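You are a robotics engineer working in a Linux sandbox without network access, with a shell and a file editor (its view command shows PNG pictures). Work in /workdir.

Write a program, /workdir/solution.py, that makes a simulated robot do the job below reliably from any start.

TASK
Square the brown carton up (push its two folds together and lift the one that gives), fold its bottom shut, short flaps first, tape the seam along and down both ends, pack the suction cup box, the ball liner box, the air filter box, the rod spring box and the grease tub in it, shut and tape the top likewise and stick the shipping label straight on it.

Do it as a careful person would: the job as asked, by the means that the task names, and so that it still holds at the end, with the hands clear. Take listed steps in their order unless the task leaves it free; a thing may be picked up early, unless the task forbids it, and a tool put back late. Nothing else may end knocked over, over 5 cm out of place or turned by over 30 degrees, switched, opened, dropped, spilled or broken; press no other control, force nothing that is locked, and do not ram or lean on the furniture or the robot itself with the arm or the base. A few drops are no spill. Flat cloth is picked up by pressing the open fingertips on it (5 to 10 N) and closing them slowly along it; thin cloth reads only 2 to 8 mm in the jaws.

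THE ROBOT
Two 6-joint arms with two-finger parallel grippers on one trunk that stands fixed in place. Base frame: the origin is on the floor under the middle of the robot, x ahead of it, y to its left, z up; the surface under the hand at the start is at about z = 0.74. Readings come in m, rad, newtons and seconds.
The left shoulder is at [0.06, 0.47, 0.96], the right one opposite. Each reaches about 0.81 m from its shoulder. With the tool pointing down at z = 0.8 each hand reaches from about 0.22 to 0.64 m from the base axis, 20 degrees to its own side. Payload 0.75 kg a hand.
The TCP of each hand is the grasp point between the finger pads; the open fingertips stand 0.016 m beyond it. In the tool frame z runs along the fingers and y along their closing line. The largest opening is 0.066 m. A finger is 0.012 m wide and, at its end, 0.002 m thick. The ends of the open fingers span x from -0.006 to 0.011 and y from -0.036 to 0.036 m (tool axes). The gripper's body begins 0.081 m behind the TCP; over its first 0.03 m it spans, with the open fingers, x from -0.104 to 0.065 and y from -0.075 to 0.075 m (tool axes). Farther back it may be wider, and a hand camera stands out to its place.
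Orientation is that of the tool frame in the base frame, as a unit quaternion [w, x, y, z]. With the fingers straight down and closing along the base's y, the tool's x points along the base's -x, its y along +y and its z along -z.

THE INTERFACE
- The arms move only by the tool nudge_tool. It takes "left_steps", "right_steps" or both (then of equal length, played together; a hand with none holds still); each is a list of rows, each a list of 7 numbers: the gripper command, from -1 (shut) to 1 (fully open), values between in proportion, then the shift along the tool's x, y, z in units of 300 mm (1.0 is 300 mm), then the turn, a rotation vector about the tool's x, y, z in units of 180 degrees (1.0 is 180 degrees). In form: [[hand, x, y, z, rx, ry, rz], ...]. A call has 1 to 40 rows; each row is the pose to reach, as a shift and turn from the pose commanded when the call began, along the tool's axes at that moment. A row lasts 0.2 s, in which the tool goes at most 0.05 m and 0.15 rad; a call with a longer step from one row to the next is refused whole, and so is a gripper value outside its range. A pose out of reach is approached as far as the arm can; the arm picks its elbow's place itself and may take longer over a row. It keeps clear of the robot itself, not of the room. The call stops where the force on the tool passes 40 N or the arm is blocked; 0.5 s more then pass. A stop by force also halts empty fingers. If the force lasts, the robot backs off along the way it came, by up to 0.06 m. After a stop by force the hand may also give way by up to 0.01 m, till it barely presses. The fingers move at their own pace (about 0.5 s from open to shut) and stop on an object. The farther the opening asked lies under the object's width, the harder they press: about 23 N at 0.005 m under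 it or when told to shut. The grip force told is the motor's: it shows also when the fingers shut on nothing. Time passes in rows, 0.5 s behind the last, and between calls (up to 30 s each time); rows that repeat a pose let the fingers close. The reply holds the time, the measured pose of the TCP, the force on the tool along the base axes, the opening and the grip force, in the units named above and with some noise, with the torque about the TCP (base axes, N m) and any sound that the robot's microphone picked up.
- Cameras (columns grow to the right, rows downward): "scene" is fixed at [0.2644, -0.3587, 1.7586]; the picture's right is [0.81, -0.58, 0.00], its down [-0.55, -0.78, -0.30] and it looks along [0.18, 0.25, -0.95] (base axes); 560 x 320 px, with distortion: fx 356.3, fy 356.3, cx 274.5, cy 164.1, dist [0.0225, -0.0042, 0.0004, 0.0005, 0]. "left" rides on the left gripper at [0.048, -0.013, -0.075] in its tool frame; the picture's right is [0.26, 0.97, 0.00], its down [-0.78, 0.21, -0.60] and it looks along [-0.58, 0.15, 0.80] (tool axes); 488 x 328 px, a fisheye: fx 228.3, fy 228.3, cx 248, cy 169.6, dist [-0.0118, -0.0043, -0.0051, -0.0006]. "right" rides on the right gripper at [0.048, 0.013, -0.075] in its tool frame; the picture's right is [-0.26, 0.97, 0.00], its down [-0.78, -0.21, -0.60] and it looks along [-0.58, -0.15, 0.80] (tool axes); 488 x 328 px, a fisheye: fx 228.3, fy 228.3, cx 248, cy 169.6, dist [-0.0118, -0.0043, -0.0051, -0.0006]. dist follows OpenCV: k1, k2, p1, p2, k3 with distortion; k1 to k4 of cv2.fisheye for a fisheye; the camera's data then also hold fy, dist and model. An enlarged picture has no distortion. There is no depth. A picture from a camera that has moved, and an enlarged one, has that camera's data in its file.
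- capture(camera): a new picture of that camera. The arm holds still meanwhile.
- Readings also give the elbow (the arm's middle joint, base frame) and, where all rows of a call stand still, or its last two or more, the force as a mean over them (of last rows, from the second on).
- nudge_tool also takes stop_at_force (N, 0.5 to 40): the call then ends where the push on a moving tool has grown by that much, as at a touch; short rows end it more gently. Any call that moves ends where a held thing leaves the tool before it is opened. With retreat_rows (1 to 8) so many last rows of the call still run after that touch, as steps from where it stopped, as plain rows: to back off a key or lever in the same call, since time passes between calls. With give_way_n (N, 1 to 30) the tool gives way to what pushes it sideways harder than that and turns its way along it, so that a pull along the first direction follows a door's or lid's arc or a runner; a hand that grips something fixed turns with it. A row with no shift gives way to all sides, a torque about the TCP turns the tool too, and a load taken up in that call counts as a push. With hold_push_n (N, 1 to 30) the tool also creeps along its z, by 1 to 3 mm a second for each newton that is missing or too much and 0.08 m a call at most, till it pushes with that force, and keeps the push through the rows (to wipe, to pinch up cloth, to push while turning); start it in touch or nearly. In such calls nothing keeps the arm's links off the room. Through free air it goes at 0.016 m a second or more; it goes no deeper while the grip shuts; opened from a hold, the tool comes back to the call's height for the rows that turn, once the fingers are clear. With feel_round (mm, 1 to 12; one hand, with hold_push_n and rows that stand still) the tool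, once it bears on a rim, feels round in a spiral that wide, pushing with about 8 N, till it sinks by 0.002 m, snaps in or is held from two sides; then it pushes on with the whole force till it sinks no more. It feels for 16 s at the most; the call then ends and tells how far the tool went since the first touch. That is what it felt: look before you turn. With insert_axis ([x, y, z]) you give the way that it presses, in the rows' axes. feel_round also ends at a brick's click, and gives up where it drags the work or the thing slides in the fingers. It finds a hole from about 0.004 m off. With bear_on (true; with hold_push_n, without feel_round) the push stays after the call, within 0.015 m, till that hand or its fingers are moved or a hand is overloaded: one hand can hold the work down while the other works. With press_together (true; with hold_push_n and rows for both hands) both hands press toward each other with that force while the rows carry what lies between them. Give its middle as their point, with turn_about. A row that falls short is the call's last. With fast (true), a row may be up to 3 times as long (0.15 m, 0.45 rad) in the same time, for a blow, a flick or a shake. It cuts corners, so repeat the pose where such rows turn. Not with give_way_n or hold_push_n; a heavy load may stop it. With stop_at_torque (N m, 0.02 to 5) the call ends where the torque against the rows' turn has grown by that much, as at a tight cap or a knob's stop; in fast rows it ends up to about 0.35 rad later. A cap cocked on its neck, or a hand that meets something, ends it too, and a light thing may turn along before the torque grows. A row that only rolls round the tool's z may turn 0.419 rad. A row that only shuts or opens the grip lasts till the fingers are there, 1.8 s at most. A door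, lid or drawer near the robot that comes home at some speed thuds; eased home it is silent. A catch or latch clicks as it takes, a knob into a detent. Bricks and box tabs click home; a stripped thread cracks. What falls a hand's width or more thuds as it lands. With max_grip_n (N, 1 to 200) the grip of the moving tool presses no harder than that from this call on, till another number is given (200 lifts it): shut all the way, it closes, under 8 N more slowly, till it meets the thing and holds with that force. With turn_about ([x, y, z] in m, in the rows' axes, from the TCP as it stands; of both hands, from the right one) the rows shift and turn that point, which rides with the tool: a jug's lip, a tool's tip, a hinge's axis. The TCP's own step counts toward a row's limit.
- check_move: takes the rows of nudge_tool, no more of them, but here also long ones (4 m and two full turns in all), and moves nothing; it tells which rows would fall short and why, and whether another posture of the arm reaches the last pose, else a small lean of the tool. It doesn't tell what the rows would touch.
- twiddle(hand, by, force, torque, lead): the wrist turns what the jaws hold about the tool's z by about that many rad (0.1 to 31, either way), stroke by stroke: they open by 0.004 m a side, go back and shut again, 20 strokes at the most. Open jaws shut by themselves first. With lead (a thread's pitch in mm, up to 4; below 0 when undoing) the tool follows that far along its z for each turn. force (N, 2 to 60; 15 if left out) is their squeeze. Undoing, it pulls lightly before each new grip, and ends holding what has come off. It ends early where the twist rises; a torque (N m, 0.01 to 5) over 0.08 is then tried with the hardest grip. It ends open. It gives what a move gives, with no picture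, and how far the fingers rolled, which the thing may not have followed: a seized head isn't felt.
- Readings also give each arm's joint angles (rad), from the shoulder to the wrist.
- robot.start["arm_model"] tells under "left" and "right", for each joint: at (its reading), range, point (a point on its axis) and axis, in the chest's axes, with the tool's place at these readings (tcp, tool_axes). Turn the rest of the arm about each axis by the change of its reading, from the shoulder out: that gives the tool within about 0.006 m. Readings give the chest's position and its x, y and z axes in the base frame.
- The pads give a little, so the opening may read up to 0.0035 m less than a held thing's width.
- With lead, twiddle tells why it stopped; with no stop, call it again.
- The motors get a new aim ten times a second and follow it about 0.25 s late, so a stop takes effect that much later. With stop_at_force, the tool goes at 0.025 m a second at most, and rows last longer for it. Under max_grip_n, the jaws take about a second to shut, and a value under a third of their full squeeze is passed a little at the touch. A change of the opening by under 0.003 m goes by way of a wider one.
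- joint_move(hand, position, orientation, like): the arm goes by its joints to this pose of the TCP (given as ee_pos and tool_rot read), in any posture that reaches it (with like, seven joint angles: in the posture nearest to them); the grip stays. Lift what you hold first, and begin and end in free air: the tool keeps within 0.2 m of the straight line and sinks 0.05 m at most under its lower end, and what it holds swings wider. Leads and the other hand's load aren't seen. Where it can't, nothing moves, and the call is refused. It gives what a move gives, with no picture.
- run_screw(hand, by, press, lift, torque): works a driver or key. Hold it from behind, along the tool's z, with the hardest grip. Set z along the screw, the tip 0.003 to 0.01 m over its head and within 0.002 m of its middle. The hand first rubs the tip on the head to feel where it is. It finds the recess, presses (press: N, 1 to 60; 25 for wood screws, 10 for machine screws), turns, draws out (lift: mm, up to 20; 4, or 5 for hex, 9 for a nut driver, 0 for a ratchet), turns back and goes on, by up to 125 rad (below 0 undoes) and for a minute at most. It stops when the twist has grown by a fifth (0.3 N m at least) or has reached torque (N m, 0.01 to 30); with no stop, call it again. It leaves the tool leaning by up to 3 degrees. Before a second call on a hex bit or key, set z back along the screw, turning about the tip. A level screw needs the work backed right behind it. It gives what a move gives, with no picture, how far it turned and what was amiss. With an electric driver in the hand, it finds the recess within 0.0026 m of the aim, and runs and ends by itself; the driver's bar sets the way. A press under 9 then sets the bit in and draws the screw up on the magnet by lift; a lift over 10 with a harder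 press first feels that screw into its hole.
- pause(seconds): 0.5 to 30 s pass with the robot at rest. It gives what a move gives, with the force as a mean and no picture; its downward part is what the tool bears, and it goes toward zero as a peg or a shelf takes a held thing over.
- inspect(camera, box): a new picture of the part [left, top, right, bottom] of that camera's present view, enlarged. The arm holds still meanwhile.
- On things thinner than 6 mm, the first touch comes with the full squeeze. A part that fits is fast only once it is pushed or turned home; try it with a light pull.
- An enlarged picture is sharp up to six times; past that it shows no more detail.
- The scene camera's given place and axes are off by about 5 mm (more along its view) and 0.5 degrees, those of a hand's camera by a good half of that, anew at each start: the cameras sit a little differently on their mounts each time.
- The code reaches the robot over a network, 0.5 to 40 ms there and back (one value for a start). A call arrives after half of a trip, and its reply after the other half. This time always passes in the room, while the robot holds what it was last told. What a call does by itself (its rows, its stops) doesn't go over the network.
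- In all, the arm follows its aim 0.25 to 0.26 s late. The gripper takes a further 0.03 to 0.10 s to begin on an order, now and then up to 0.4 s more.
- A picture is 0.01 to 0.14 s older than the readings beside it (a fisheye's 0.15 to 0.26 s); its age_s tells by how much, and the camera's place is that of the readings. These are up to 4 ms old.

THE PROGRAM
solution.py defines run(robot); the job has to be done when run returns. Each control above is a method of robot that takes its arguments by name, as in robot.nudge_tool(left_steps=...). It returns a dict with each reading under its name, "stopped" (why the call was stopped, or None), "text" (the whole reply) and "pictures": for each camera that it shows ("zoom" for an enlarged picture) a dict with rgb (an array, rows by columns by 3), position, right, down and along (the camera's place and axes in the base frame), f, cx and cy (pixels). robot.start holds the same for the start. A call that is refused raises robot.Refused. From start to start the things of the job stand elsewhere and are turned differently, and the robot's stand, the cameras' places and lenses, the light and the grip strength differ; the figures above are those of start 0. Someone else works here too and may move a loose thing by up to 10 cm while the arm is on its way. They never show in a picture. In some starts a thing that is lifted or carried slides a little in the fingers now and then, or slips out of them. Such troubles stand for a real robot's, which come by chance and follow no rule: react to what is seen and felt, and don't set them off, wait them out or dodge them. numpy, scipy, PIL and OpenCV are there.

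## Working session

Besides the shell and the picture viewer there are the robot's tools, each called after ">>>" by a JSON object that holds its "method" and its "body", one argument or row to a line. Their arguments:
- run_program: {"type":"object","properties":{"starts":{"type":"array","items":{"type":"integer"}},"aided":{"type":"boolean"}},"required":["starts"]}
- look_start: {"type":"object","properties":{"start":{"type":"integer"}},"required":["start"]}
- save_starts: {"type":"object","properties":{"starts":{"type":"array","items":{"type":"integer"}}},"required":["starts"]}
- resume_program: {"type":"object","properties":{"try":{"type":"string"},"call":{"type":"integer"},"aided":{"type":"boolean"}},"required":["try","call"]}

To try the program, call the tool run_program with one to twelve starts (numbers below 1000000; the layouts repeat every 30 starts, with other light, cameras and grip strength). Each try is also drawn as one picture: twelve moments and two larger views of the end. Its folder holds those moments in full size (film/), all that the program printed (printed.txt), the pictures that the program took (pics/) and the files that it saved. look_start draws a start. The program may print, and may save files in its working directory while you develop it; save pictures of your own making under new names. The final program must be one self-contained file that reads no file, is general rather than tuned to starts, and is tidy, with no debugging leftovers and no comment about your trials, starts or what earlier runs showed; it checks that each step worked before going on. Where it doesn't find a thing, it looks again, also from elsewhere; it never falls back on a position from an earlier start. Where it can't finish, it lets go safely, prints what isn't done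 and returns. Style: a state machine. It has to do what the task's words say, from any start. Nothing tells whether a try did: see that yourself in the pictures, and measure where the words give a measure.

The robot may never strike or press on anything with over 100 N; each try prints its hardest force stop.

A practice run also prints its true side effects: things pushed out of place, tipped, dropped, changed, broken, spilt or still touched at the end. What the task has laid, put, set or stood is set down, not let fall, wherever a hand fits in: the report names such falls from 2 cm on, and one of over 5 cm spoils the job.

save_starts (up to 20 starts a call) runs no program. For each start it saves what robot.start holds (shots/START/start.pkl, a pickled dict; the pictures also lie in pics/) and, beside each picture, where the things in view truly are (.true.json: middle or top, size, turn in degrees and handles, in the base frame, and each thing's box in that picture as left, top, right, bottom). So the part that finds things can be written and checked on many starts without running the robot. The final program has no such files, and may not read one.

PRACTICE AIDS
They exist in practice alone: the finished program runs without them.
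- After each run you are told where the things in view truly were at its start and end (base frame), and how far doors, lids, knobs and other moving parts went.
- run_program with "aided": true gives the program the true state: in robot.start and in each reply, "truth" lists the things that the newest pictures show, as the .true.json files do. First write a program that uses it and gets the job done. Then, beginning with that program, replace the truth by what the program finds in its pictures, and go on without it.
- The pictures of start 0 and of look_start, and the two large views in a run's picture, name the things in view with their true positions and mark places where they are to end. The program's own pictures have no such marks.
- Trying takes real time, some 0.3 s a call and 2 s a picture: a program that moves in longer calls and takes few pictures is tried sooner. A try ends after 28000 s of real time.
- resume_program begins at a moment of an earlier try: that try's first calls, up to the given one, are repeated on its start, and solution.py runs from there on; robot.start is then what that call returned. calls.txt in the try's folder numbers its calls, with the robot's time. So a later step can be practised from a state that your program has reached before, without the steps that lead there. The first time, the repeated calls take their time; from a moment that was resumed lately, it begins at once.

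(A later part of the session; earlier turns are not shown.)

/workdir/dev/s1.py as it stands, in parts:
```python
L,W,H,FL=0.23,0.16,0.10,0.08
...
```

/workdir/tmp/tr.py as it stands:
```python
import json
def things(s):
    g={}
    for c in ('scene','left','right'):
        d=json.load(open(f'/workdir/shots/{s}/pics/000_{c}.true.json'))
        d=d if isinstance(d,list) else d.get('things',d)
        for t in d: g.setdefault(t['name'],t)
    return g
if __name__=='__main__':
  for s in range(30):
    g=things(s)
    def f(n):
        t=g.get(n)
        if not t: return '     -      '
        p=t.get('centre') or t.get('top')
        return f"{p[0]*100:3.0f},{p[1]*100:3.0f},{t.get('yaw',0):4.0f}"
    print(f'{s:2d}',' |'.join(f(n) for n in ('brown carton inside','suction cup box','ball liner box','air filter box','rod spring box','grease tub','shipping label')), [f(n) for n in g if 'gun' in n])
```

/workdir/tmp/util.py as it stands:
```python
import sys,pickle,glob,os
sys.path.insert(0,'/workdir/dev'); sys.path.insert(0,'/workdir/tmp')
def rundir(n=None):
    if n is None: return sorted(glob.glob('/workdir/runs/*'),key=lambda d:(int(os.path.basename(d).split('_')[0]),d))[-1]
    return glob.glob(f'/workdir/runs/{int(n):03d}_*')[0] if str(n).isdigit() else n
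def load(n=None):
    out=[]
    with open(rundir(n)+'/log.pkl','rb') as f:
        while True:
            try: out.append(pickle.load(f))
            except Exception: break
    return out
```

View /workdir/tmp/a.png

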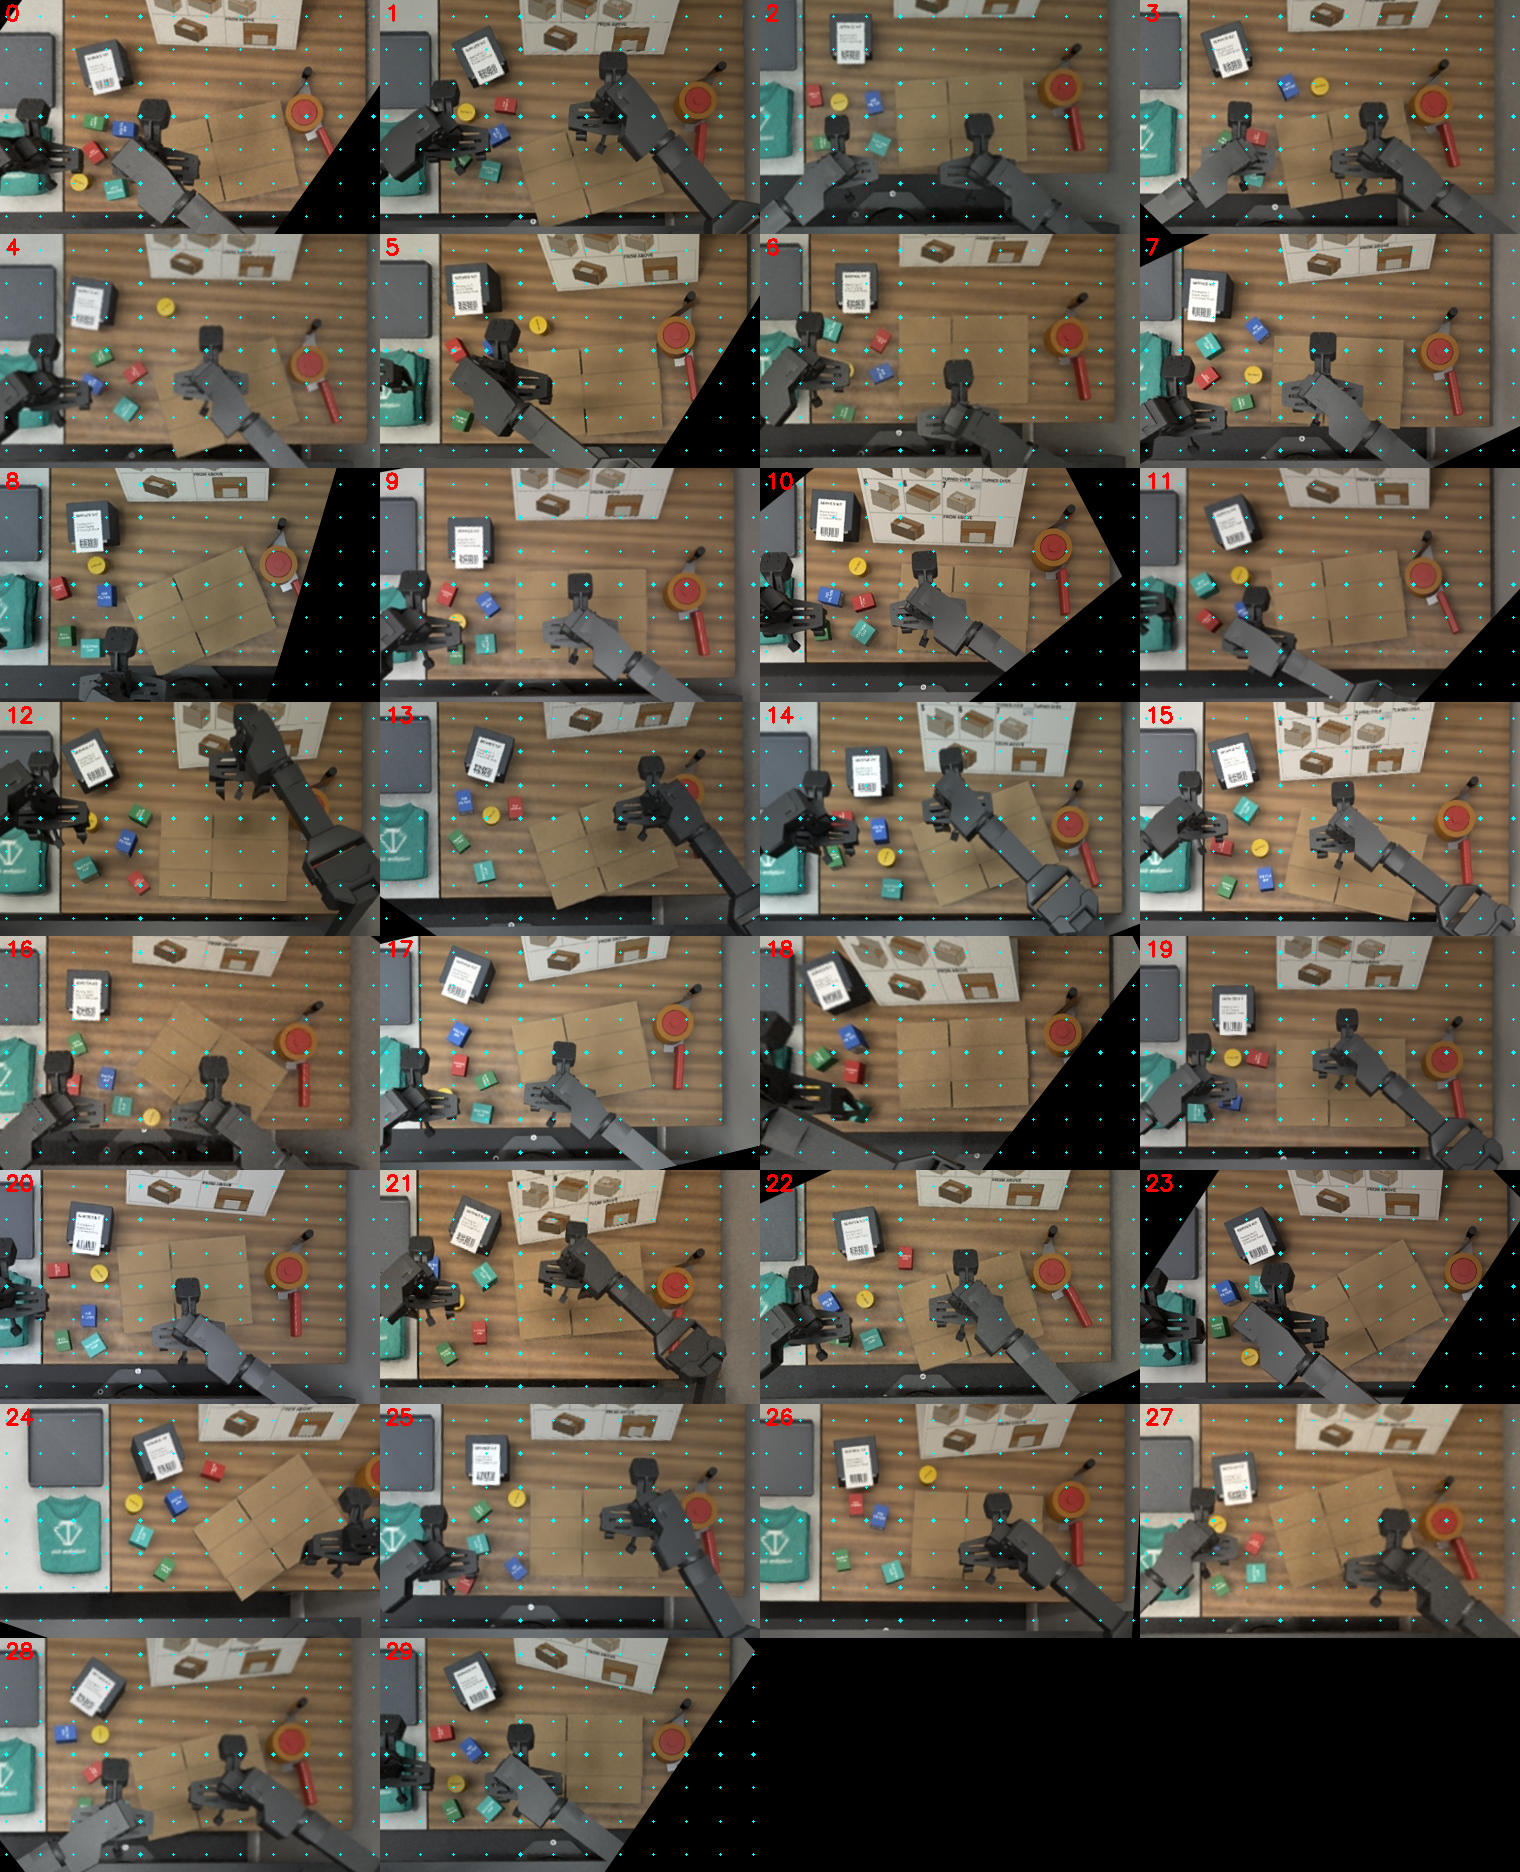

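```bash
cd /workdir; python3 tmp/tr.py; cd tmp; python3 fit.py 2>&1 | head -24
```

```text
 0  32,-19, -77 | 29,  7, 102 | 49, 13, -11 | 46,  4, 176 | 40, 13, -55 | 31, 17,  70 | 62,  8, -76 []
 1  28,-15, -73 | 34,  8,-104 | 37, 17,  50 | 45,  6,  29 | 54,  3,  -8 | 51, 15,  83 | 64,  9, -65 []
 2  43,-11, -87 | 41,  6,-113 | 41, 23,-175 | 53,  8, -78 | 56, 25,  98 | 53, 18, 101 | 69, 14, -90 []
 3  33,-12, -79 | 32,  9,-106 | 42, 17,-121 | 58, -1, -66 | 44,  8, -14 | 58,-10, 103 | 66, 16, -72 []
 4  29,-19, -73 | 32,  4, 144 | 48, 12,  24 | 40, 14, -30 | 44,  2,  35 | 62, -8, 128 | 61, 14, -98 []
 5  33,-15, -86 | 35,  5,-158 | 29, 16,  68 | 50,  5,-159 | 49, 18, -60 | 56, -7,-166 | 64, 11, -86 []
 6  42,-10, -90 | 55, 22, 160 | 30, 18, -16 | 42,  7,-157 | 52,  7,  59 | 43, 18,  98 | 64, 14, -90 []
 7  36, -9, -92 | 50, 20,-147 | 34, 10,-165 | 55,  6, -50 | 41, 21,-143 | 42,  7,  85 | 62, 20, -95 []
 8  36,-11, -67 | 32, 14, -89 | 36, 22, -86 | 48, 10, -88 | 50, 25, 110 | 57, 13, -72 | 65, 13, -86 []
 9  36,-10, -90 | 32, 10,-176 | 30, 19, -90 | 44, 10, 127 | 47, 22,  67 | 39, 18, -86 | 59, 14, -90 []
10  38,-11, -93 | 35, 10, -36 | 36, 23, -82 | 46, 20, -13 | 45, 11,-164 | 55, 12, 150 | 66, 18, -94 []
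11  42,-10, -83 | 52, 22, 119 | 34, 13, -90 | 44, 10, 114 | 42, 21, 137 | 55, 11, -22 | 67, 12, -70 []
12  35,-18, -92 | 34, 15, -64 | 51, -1, -29 | 42,  3,-112 | 31, -0, -53 | 48, 14, -99 | 63, 12, -64 []
13  35,-19, -72 | 34, 10,  13 | 44, 18, 127 | 55, 16, -81 | 53,  1, -86 | 51,  8, -40 | 65,  9,-108 [' 52,-50,   7']
14  36,-20, -69 | 28,  1, -95 | 38, 18, -73 | 46,  5,  97 | 50, 16,   0 | 38,  2, -18 | 60,  7, -87 []
15  34,-13,-103 | 51, 10, -34 | 29, 16,  69 | 31,  5,  98 | 41, 18, -12 | 40,  6, 117 | 62, 13, -75 []
16  45,-12,-124 | 34,  6,  -8 | 52, 19, -67 | 42, 10,  81 | 40, 20, -95 | 31, -3, 161 | 64, 15, -92 []
17  43,-13, -80 | 31, 10,-101 | 41,  8,  23 | 55, 16,  61 | 46, 16,  80 | 36, 20,-139 | 69, 14,-112 []
18  42,-11, -88 | 33, 12,-119 | 48, 22,  37 | 54, 12, -66 | 44, 12,  83 | 39, 22,-143 | 66, 15, -67 []
19  36,-10, -90 | 32, 25,  -1 | 50, 23, -23 | 35, 15, 169 | 48,  7, -13 | 48, 14, -90 | 59, 14, -90 []
20  46, -7, -85 | 33, 13, -59 | 34, 22, -80 | 41, 14, -91 | 55, 23,-176 | 54, 11,-139 | 64, 14, -97 []
21  43,-13, -85 | 52,  8,-144 | 29, 20, 122 | 54, 24,  88 | 35, 10,  92 | 44, 17,   0 | 63, 12,-113 []
22  36,-14, -74 | 34,  8, -70 | 35, 18, 167 | 45, 21, 121 | 58, -2,  87 | 46, 10,  34 | 62, 11, -81 []
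23  37,-21, -62 | 51,  6,-179 | 39, 19, 102 | 49, 16, -67 | 42,  4,  23 | 30,  9, -67 | 62,  6, -66 []
24  37,-35, -55 | 43, -0, -24 | 33, -7,  57 | 53,-11, 119 | 62,-22, 162 | 52,  2,-125 | 64, -6, -70 []
25  42,-14, -90 | 42, 12,-165 | 52, 12,-140 | 35,  1, -51 | 31, 16,-117 | 56,  1, 157 | 64,  9, -90 []
26  42,-15, -93 | 35,  2,-161 | 39, 17, 101 | 52,  6,-104 | 55, 13, -87 | 64, -8, -45 | 64, 13, -83 []
27  42,-12, -74 | 35,  7,   2 | 31, 18, -60 | 41, 16,-168 | 44,  7,-117 | 49, 18, -53 | 60, 13, -83 []
28  35,-11, -77 | 33,  8,-107 | 34, 17, -95 | 56, 23,   4 | 44, 14,-144 | 55, 12, 179 | 66, 15,-126 []
29  44, -9, -91 | 33,  9, -44 | 32, 20, -66 | 50, 14, -52 | 56, 23,-171 | 40, 18,  91 | 67, 11, -65 []
fk-read [0.0009 0.0006 0.0009]
010_start9 off cost 204.2 scene [-0.01 -0.19  0.21] [ 2.6 -5.7  1.9]
   l off [-1.  -0.8  1.5  2.   1.3 -0.1] mount [ 0.  -0.4 -0. ] [-5.  3. 10.] comp  play  rms [0.25 0.28 0.13] [1.5 1.4 1.9]
   r off [-0.5  0.4 -0.5  0.5  1.3 -1. ] mount [-0.2 -0.3 -0. ] [ 1. -1.  2.] comp  play  rms [0.47 0.54 0.15] [3.8 5.5 2.1]
010_start9 off+comp cost 191.7 scene [-0.11 -0.03  0.21] [ 1.7 -6.7 -2. ]
   l off [-1.1 -4.6  0.9  1.9  1.2 -0.2] mount [-0.  -0.4 -0. ] [-5.  2. 10.] comp [ 0.   0.4  0.4 -0.3 -0.3 -2.2] play  rms [0.25 0.24 0.14] [1.5 1.3 1.4]
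   r off [-0.5  0.6  0.9  0.4  1.4 -1. ] mount [-0.2 -0.4 -0. ] [ 1. -1. -1.] comp [-0.  -0.  -0.5 -1.2 -0.3 -3.3] play  rms [0.49 0.5  0.15] [3.5 5.4 2.2]
010_start9 off+comp+play cost 186.1 scene [-0.14 -0.01  0.26] [ 2.  -6.6 -2.2]
   l off [-1.  -4.6  1.2  1.8  1.1 -0.2] mount [-0.  -0.4  0. ] [-5.  2. 10.] comp [-0.   0.4  0.3 -0.7 -2.7 -0.2] play [-0.  -0.6  0.3  0.1  0.2 -0.4] rms [0.26 0.23 0.14] [1.4 1.3 1.4]
   r off [-0.5  0.4  0.7  0.4  1.3 -0.9] mount [-0.2 -0.4 -0. ] [ 1. -1. -1.] comp [-0.  -0.  -0.5 -2.3 -1.1 -0.2] play [-0.   0.1  0.2  0.2  0.1 -0.5] rms [0.53 0.53 0.16] [3.5 5.4 2.2]
fk-read [0.0006 0.0006 0.0008]
010_start1 off cost 61.0 scene [0.21 0.3  0.89] [-6.1  9.1 -2.6]
   l off [-0.2 -0.3 -0.3  1.8 -0.9  1. ] mount [-0.1 -0.3 -0. ] [-4.  2.  4.] comp  play  rms [0.09 0.21 0.1 ] [1.1 0.8 0.9]
   r off [-0.7  0.  -0.5  0.4  2.1  2.6] mount [-0.2 -0.3  0. ] [-2.  1. -1.] comp  play  rms [0.24 0.18 0.09] [0.8 1.4 1.1]
010_start1 off+comp cost 58.1 scene [0.17 0.34 0.87] [-6.   8.8 -4.4]
   l off [-0.2 -1.7 -0.3  1.7 -0.9  1. ] mount [-0.1 -0.3 -0. ] [-3.  2.  4.] comp [-0.   0.1  0.1  0.1 -0.3 -0.7] play  rms [0.09 0.21 0.11] [1.1 0.8 0.9]
   r off [-0.7 -0.   0.   0.4  2.1  2.6] mount [-0.3 -0.3  0. ] [-2.  1. -3.] comp [ 0.   0.  -0.2 -0.4 -0.2 -2.4] play  rms [0.22 0.17 0.09] [0.8 1.3 1.1]
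010_start1 off+comp+play cost 57.2 scene [0.18 0.35 0.89] [-5.9  8.9 -4.2]
   l off [-0.1 -1.4 -0.2  1.7 -0.9  1. ] mount [-0.1 -0.4 -0. ] [-3.  2.  4.] comp [-0.   0.1  0.1  0.1 -0.5 -0.1] play [-0.  -0.3 -0.1  0.   0.  -0.1] rms [0.1  0.21 0.11] [1.1 0.8 0.9]
   r off [-0.7 -0.1  0.   0.4  2.1  2.6] mount [-0.3 -0.3  0. ] [-2.  1. -3.] comp [-0.   0.  -0.2 -0.7 -0.4 -0.1] play [ 0.  -0.   0.   0.   0.  -0.2] rms [0.22 0.17 0.09] [0.7 1.3 1.1]
[[ 0.    8.33  3.37  0.    0.12  0.01]
 [ 0.    6.33  3.15 -0.27 -0.02  0.02]
 [ 0.    7.63  3.19  0.06 -0.05 -0.01]
 [ 0.    4.74  2.99 -0.07 -0.18  0.02]
```

```bash
cd /workdir; python3 - <<'E'
import sys,pickle; sys.path.insert(0,'dev'); sys.path.insert(0,'tmp')
from base import *
from tr import things
for s in range(30):
    st=pickle.load(open(f'shots/{s}/start.pkl','rb')); c=st['pictures']['scene']; g=things(s)
    lf=g.get('carton leaflet',{})
    print(s,np.round(c['position'],2),round(c['f']),'L',np.round(st['left_ee_pos'],2),'R',np.round(st['right_ee_pos'],2),lf.get('centre'),lf.get('yaw'),lf.get('size'),lf.get('tilt'))
print(st['arm_model']['left']['range']); print(st['pictures']['scene'].keys()); print(st.keys())
print({k:(v.get('size'),v.get('centre')) for k,v in things(9).items()})
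E
```

```text
0 [ 0.26 -0.36  1.76] 356 L [0.34 0.09 1.  ] R [ 0.31 -0.17  1.08] None None None None
1 [ 0.16 -0.1   1.77] 314 L [0.34 0.1  1.01] R [ 0.36 -0.21  1.05] None None None None
2 [0.33 0.06 1.79] 253 L [0.33 0.14 0.99] R [ 0.33 -0.13  1.02] None None None None
3 [0.26 0.07 1.79] 282 L [0.33 0.12 0.99] R [ 0.32 -0.15  1.01] None None None None
4 [ 0.3  -0.2   1.79] 260 L [0.34 0.1  1.03] R [ 0.36 -0.21  1.  ] None None None None
5 [ 0.19 -0.46  1.78] 364 L [0.33 0.12 1.05] R [ 0.31 -0.17  1.05] None None None None
6 [0.29 0.05 1.82] 250 L [0.37 0.2  1.04] R [ 0.28 -0.08  1.07] None None None None
7 [ 0.26 -0.17  1.82] 384 L [0.27 0.1  1.06] R [ 0.32 -0.15  1.05] None None None None
8 [ 0.36 -0.33  1.76] 368 L [0.36 0.22 1.07] R [ 0.27 -0.1   1.07] None None None None
9 [ 0.27 -0.07  1.81] 357 L [0.32 0.16 1.05] R [ 0.32 -0.14  0.99] None None None None
10 [ 0.16 -0.16  1.76] 434 L [0.31 0.16 1.03] R [ 0.33 -0.12  1.  ] None None None None
11 [ 0.11 -0.44  2.09] 434 L [0.36 0.2  1.02] R [ 0.28 -0.08  1.06] None None None None
12 [ 0.   -0.17  1.76] 392 L [0.33 0.12 1.  ] R [ 0.45 -0.28  0.97] None None None None
13 [0.13 0.07 1.98] 357 L [0.35 0.69 1.03] R [ 0.42 -0.27  0.97] None None None None
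14 [-0.08 -0.28  2.04] 434 L [0.28 0.07 1.07] R [ 0.35 -0.22  1.04] None None None None
15 [ 0.01 -0.07  2.08] 434 L [0.37 0.2  0.97] R [ 0.32 -0.16  1.02] None None None None
16 [ 0.35 -0.02  1.77] 226 L [0.33 0.14 1.05] R [ 0.33 -0.14  1.05] None None None None
17 [ 0.28 -0.13  1.82] 417 L [0.32 0.15 1.01] R [ 0.33 -0.13  0.98] None None None None
18 [ 0.18 -0.51  1.57] 354 L [0.33 0.13 1.03] R [ 0.27 -0.09  1.07] None None None None
19 [ 0.12 -0.01  2.11] 434 L [0.31 0.17 1.05] R [ 0.39 -0.15  0.98] None None None None
20 [0.3 0.  1.8] 308 L [0.4  0.24 1.04] R [ 0.34 -0.11  0.98] None None None None
21 [-0.04 -0.01  2.09] 434 L [0.31 0.18 1.06] R [ 0.39 -0.14  0.97] None None None None
22 [ 0.26 -0.16  1.81] 377 L [0.33 0.12 1.04] R [ 0.38 -0.18  1.  ] None None None None
23 [ 0.24 -0.39  1.76] 434 L [0.33 0.12 1.  ] R [ 0.31 -0.16  1.07] None None None None
24 [0.06 0.16 1.93] 398 L [0.4  0.58 0.94] R [ 0.3  -0.38  1.01] None None None None
25 [ 0.27 -0.08  1.81] 288 L [0.33 0.13 1.02] R [ 0.41 -0.26  1.04] None None None None
26 [0.11 0.12 1.98] 408 L [0.43 0.76 0.95] R [ 0.32 -0.16  1.05] None None None None
27 [0.27 0.1  1.8 ] 251 L [0.37 0.19 1.  ] R [ 0.32 -0.16  1.07] None None None None
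28 [0.23 0.13 1.8 ] 284 L [0.27 0.11 1.07] R [ 0.33 -0.13  1.  ] None None None None
29 [ 0.25 -0.23  1.79] 368 L [0.37 0.18 0.99] R [ 0.34 -0.08  1.02] None None None None
[[-3.05433, 3.05433], [-1.81514, 1.22173], [0.0, 0.0], [0.03491, 3.10669], [-3.05433, 3.05433], [-1.8326, 2.19911], [-3.05433, 3.05433]]
dict_keys(['position', 'right', 'down', 'along', 'f', 'cx', 'cy', 'fy', 'dist', 'model', 'age_s', 'rgb'])
dict_keys(['stopped', 'text', 'clock', 'left_ee_pos', 'left_tool_rot', 'left_force', 'left_torque', 'left_grip_width', 'left_grasp_force', 'left_joint angles', 'left_elbow', 'right_ee_pos', 'right_tool_rot', 'right_force', 'right_torque', 'right_grip_width', 'right_grasp_force', 'right_joint angles', 'right_elbow', 'chest position', 'chest axes', 'pictures', 'arm_model'])
{'suction cup box': ([0.055, 0.055, 0.04], [0.324, 0.103, 0.76]), 'brown carton inside': ([0.218, 0.148], None), 'ball liner box': ([0.04, 0.06, 0.03], [0.295, 0.19, 0.755]), 'air filter box': ([0.042, 0.062, 0.04], [0.44, 0.096, 0.76]), 'rod spring box': ([0.04, 0.062, 0.028], [0.471, 0.218, 0.754]), 'grease tub': ([0.051, 0.051, 0.038], [0.386, 0.185, 0.759]), 'shipping label': ([0.076, 0.114, 0.0], [0.59, 0.14, 0.815]), 'brown carton front bottom flap': (None, [0.319, -0.095, 0.742]), 'brown carton left bottom flap': (None, [0.323, -0.06, 0.748]), 'brown carton back bottom flap': (None, [0.319, -0.255, 0.751]), 'brown carton left wall': (None, [0.41, -0.06, 0.748]), 'brown carton back wall': (None, [0.41, -0.255, 0.751]), 'brown carton left top flap': (None, [0.497, -0.06, 0.748]), 'brown carton front top flap': (None, [0.501, -0.095, 0.742]), 'brown carton back top flap': (None, [0.501, -0.255, 0.751]), 'folded teal t-shirt': ([0.189, 0.229, 0.021], [0.386, 0.41, 0.791])}
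```

```bash
cd /workdir; python3 - <<'E'
import sys,re,collections; sys.path.insert(0,'tmp')
from util import *
import numpy as np
seen=collections.Counter(); ex={}
for n in range(36,62):
    try: L=load(n)
    except Exception as e: continue
    for i,(name,k,r) in enumerate(L):
        for l in r.get('text','').split('\n'):
            key=name+': '+re.sub(r'[-+]?[\d.]+','#',l)[:110]
            if key not in seen: ex[key]=(n,i,l[:330],r.get('stopped'))
            seen[key]+=1
for k,v in seen.items():
    if not re.search(r'(left|right)_|chest|clock|truth',k) : print(v,ex[k])
print([k for k in L[3][2]]); print([k for k in L[10][2]])
E
```

```text
13 (36, 0, '2.28 times; it has an f, cx and cy of its own', None)
234 (36, 4, "left joints allow a turn about the tool's z of: [4.014, -1.92]", None)
443 (36, 4, "right joints allow a turn about the tool's z of: [3.665, -2.269]", None)
214 (36, 8, '2.28 times; it has an f, cx and cy of its own', None)
6 (36, 24, 'stops so far: 1, the hardest at 41 N', 'stopped in row 7 (left hand): the force on the tool passed its limit at 41 N (the readings are from after the stop); the commanded pose is now the measured one')
1 (36, 24, 'stopped in row 7 (left hand): the force on the tool passed its limit at 41 N (the readings are from after the stop); the commanded pose is now the measured one', 'stopped in row 7 (left hand): the force on the tool passed its limit at 41 N (the readings are from after the stop); the commanded pose is now the measured one')
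43 (36, 27, 'taken', None)
1 (38, 30, 'stopped in row 3 (right hand): the force on the tool passed its limit at 41 N (the readings are from after the stop); the commanded pose is now the measured one', 'stopped in row 3 (right hand): the force on the tool passed its limit at 41 N (the readings are from after the stop); the commanded pose is now the measured one')
5 (41, 0, 'taken', None)
2 (42, 7, 'heard: rip, rip', None)
3 (42, 18, 'heard: rip, rip, rip, rip', None)
16 (43, 3, 'heard: rip', None)
8 (45, 21, 'heard: snap', None)
2 (46, 0, "right joints allow a turn about the tool's z of: [2.269, -3.84]", None)
2 (46, 0, 'heard: snap', None)
3 (50, 0, "left joints allow a turn about the tool's z of: [4.014, -2.094]", None)
1 (57, 27, "left hand out of reach, approached as far as the arm can: row 6 (row 6: the arm would meet the robot's body; short by 0.005 m and 0.0 rad)", None)
1 (58, 8, 'stops so far: 1, the hardest at 53 N', 'stopped (left hand): the force on the tool passed its limit at 53 N (the readings are from after the stop); the commanded pose is now the measured one')
1 (58, 8, 'stopped (left hand): the force on the tool passed its limit at 53 N (the readings are from after the stop); the commanded pose is now the measured one', 'stopped (left hand): the force on the tool passed its limit at 53 N (the readings are from after the stop); the commanded pose is now the measured one')
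1 (59, 28, 'heard: rip, rip, rip', None)
1 (59, 34, "right hand out of reach, approached as far as the arm can: row 11 (row 11: the arm would meet the robot's body; short by 0.004 m and 0.0 rad)", None)
1 (59, 38, 'right hand out of reach, approached as far as the arm can: row 25 (row 25: the arm is stretched; short by 0.017 m and 0.017 rad)', None)
3 (60, 1, "right hand would fall short: row 7, 8, 9, 10, 11, 12, 13, 14, 15, 16 (row 7: the arm would meet the robot's body; short by 0.004 m and 0.0 rad; no clear posture reaches the last pose from here)", None)
1 (60, 3, "right hand would fall short: row 10, 11, 12, 13, 14, 15, 16 (row 10: the arm would meet the robot's body; short by 0.011 m and 0.0 rad; no clear posture reaches the last pose from here; it does with the tool turned by [0.0, 0.524, 0.0] rad about the base axes)", None)
1 (60, 4, "right hand would fall short: row 16 (row 16: the arm would meet the robot's body; short by 0.009 m and 0.0 rad; no clear posture reaches the last pose from here; it does with the tool turned by [0.0, 0.262, 0.0] rad about the base axes)", None)
['stopped', 'text', 'clock', 'left_ee_pos', 'left_tool_rot', 'left_force', 'left_torque', 'left_grip_width', 'left_grasp_force', 'left_joint angles', 'left_elbow', 'right_ee_pos', 'right_tool_rot', 'right_force', 'right_torque', 'right_grip_width', 'right_grasp_force', 'right_joint angles', 'right_elbow', 'chest position', 'chest axes', 'truth', 'pictures']
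['stopped', 'text', 'clock', 'left_ee_pos', 'left_tool_rot', 'left_force', 'left_torque', 'left_grip_width', 'left_grasp_force', 'left_joint angles', 'left_elbow', 'right_ee_pos', 'right_tool_rot', 'right_force', 'right_torque', 'right_grip_width', 'right_grasp_force', 'right_joint angles', 'right_elbow', "left joints allow a turn about the tool's z of", 'chest position', 'chest axes', 'truth', 'pictures']
```

```bash
cd /workdir; grep -v "^ " runs/059_start9/out.txt | cut -c1-150 | tail -14; python3 - <<'E'
import sys; sys.path.insert(0,'tmp')
from util import *
L=load(59)
for i in range(32,46):
    n,k,r=L[i]; print(i,n,list(k)[:2],r.get('right_ee_pos'),[l for l in r['text'].split('\n') if 'reach' in l], r.get('clock'))
print(L[34][2]['text'][:1500])
E
```

```text
#526 hover r p [ 0.563 -0.19   1.112] err [ 0.4 -0.2  0.7] [-0.1 -0.3 -0.1] F [-5. -2. -6.] w 0.0217 
#532 beside r p [ 0.547 -0.177  0.994] err [-0.6  3.6  1.1] [0.2 0.2 0.3] F [ 0.  0. -2.] w 0.0217 
#534 on r p [ 0.51  -0.157  0.991] err [ 14.  -14.6  -2.3] [-0.9 -0.6 -1.4] F [11.  2. -5.] w 0.0218 
#536 far r p [ 0.489 -0.143  1.042] err [ 10.8 -11.9  -2.9] [-1.  -0.3 -0.7] F [ 4. -2. -7.] w 0.0219 
#538 edge r p [ 0.503 -0.154  1.057] err [ 6.5 -6.2  1.8] [-0.5 -0.6 -0.4] F [ 8.  3. -1.] w 0.0217 
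#540 top r p [ 0.45  -0.116  1.062] err [ 2.4 -0.2  6.2] [ 0.5 -0.7  0.1] F [6. 4. 2.] w 0.0217 
#548 top2 r p [0.225 0.029 1.021] err [ 0.5 -0.   3.7] [ 0.6  0.1 -0. ] F [-0. -7. -2.] w 0.0217 
#550 past r p [0.125 0.094 0.91 ] err [-0.5  0.7  1.6] [ 1.   1.4 -0.3] F [ 2. -3. -2.] w 0.0217 
#552 on r p [0.139 0.074 0.906] err [-25.5   5.9  -2.4] [1.  1.2 2.5] F [-8. 12. -6.] w 0.0221 
#554 near r p [0.141 0.075 0.897] err [-23.7   6.9  43.9] [1.7 0.9 2.2] F [-4. -7.  6.] w 0.0221 
#556 off r p [0.161 0.069 1.079] err [-4.7  2.1 26.4] [0.1 1.  0.5] F [ 0.  2. -7.] w 0.0221 
#558 up r p [ 0.532 -0.169  1.233] err [-13.3  10.1  32. ] [-0.7 -0.8  0.2] F [-4. -3. -7.] w 0.0219 
CHECKPOINT 580
[array([ 0.87,  0.73,  1.75, -1.86,  0.8 , -2.27]), array([ 0.87,  0.73,  1.75,  1.28, -0.8 ,  0.87])]
32 nudge_tool ['right_steps'] [0.1333, 0.0781, 0.9065] [] 817.6
33 inspect ['camera', 'box'] None [] None
34 nudge_tool ['right_steps'] [0.1351, 0.0791, 0.8978] ["right hand out of reach, approached as far as the arm can: row 11 (row 11: the arm would meet the robot's body; short by 0.004 m and 0.0 rad)"] 820.4
35 inspect ['camera', 'box'] None [] None
36 nudge_tool ['right_steps'] [0.1565, 0.0728, 1.081] [] 825.9
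37 inspect ['camera', 'box'] None [] None
38 nudge_tool ['right_steps'] [0.5323, -0.1656, 1.2368] ['right hand out of reach, approached as far as the arm can: row 25 (row 25: the arm is stretched; short by 0.017 m and 0.017 rad)'] 831.5
39 inspect ['camera', 'box'] None [] None
40 nudge_tool ['left_steps'] [0.5326, -0.1655, 1.2379] [] 832.8
41 joint_move ['hand', 'position'] [0.5321, -0.1657, 1.2378] [] 835.0
42 joint_move ['hand', 'position'] [0.5321, -0.1657, 1.2379] [] 837.1
43 joint_move ['hand', 'position'] [0.5322, -0.1657, 1.2381] [] 839.3
44 capture ['camera'] None [] None
45 inspect ['camera', 'box'] None [] None
clock: 820.4
left_ee_pos: [0.4488, -0.0552, 0.8588]
left_tool_rot: [0.369, 0.591, 0.653, -0.298]
left_force: [-0.7, 0.9, 14.0]
left_torque: [-0.12, 0.07, 0.02]
left_grip_width: 0.0
left_grasp_force: 21.7
left_joint angles: [0.782, 0.798, 0.0, 1.328, 1.344, 0.529, -1.751]
left_elbow: [0.2421, 0.2889, 1.127]
right_ee_pos: [0.1351, 0.0791, 0.8978]
right_tool_rot: [-0.541, 0.546, -0.514, 0.382]
right_force: [-4.3, -7.4, 6.3]
right_torque: [-0.29, 1.45, 0.33]
right_grip_width: 0.0221
right_grasp_force: 27.8
right_joint angles: [1.801, 0.929, 0.0, 1.243, -1.45, 1.524, 0.74]
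right_elbow: [-0.0029, -0.2011, 1.092]
right hand out of reach, approached as far as the arm can: row 11 (row 11: the arm would meet the robot's body; short by 0.004 m and 0.0 rad)
right joints allow a turn about the tool's z of: [2.269, -0.175]
chest position: [-0.0002, 0.0, 0.9601]
chest axes: [[1.0, 0.0, 0.0002], [0.0, 1.0, -0.0001], [-0.0002, 0.0001, 1.0]]
heard: rip
```

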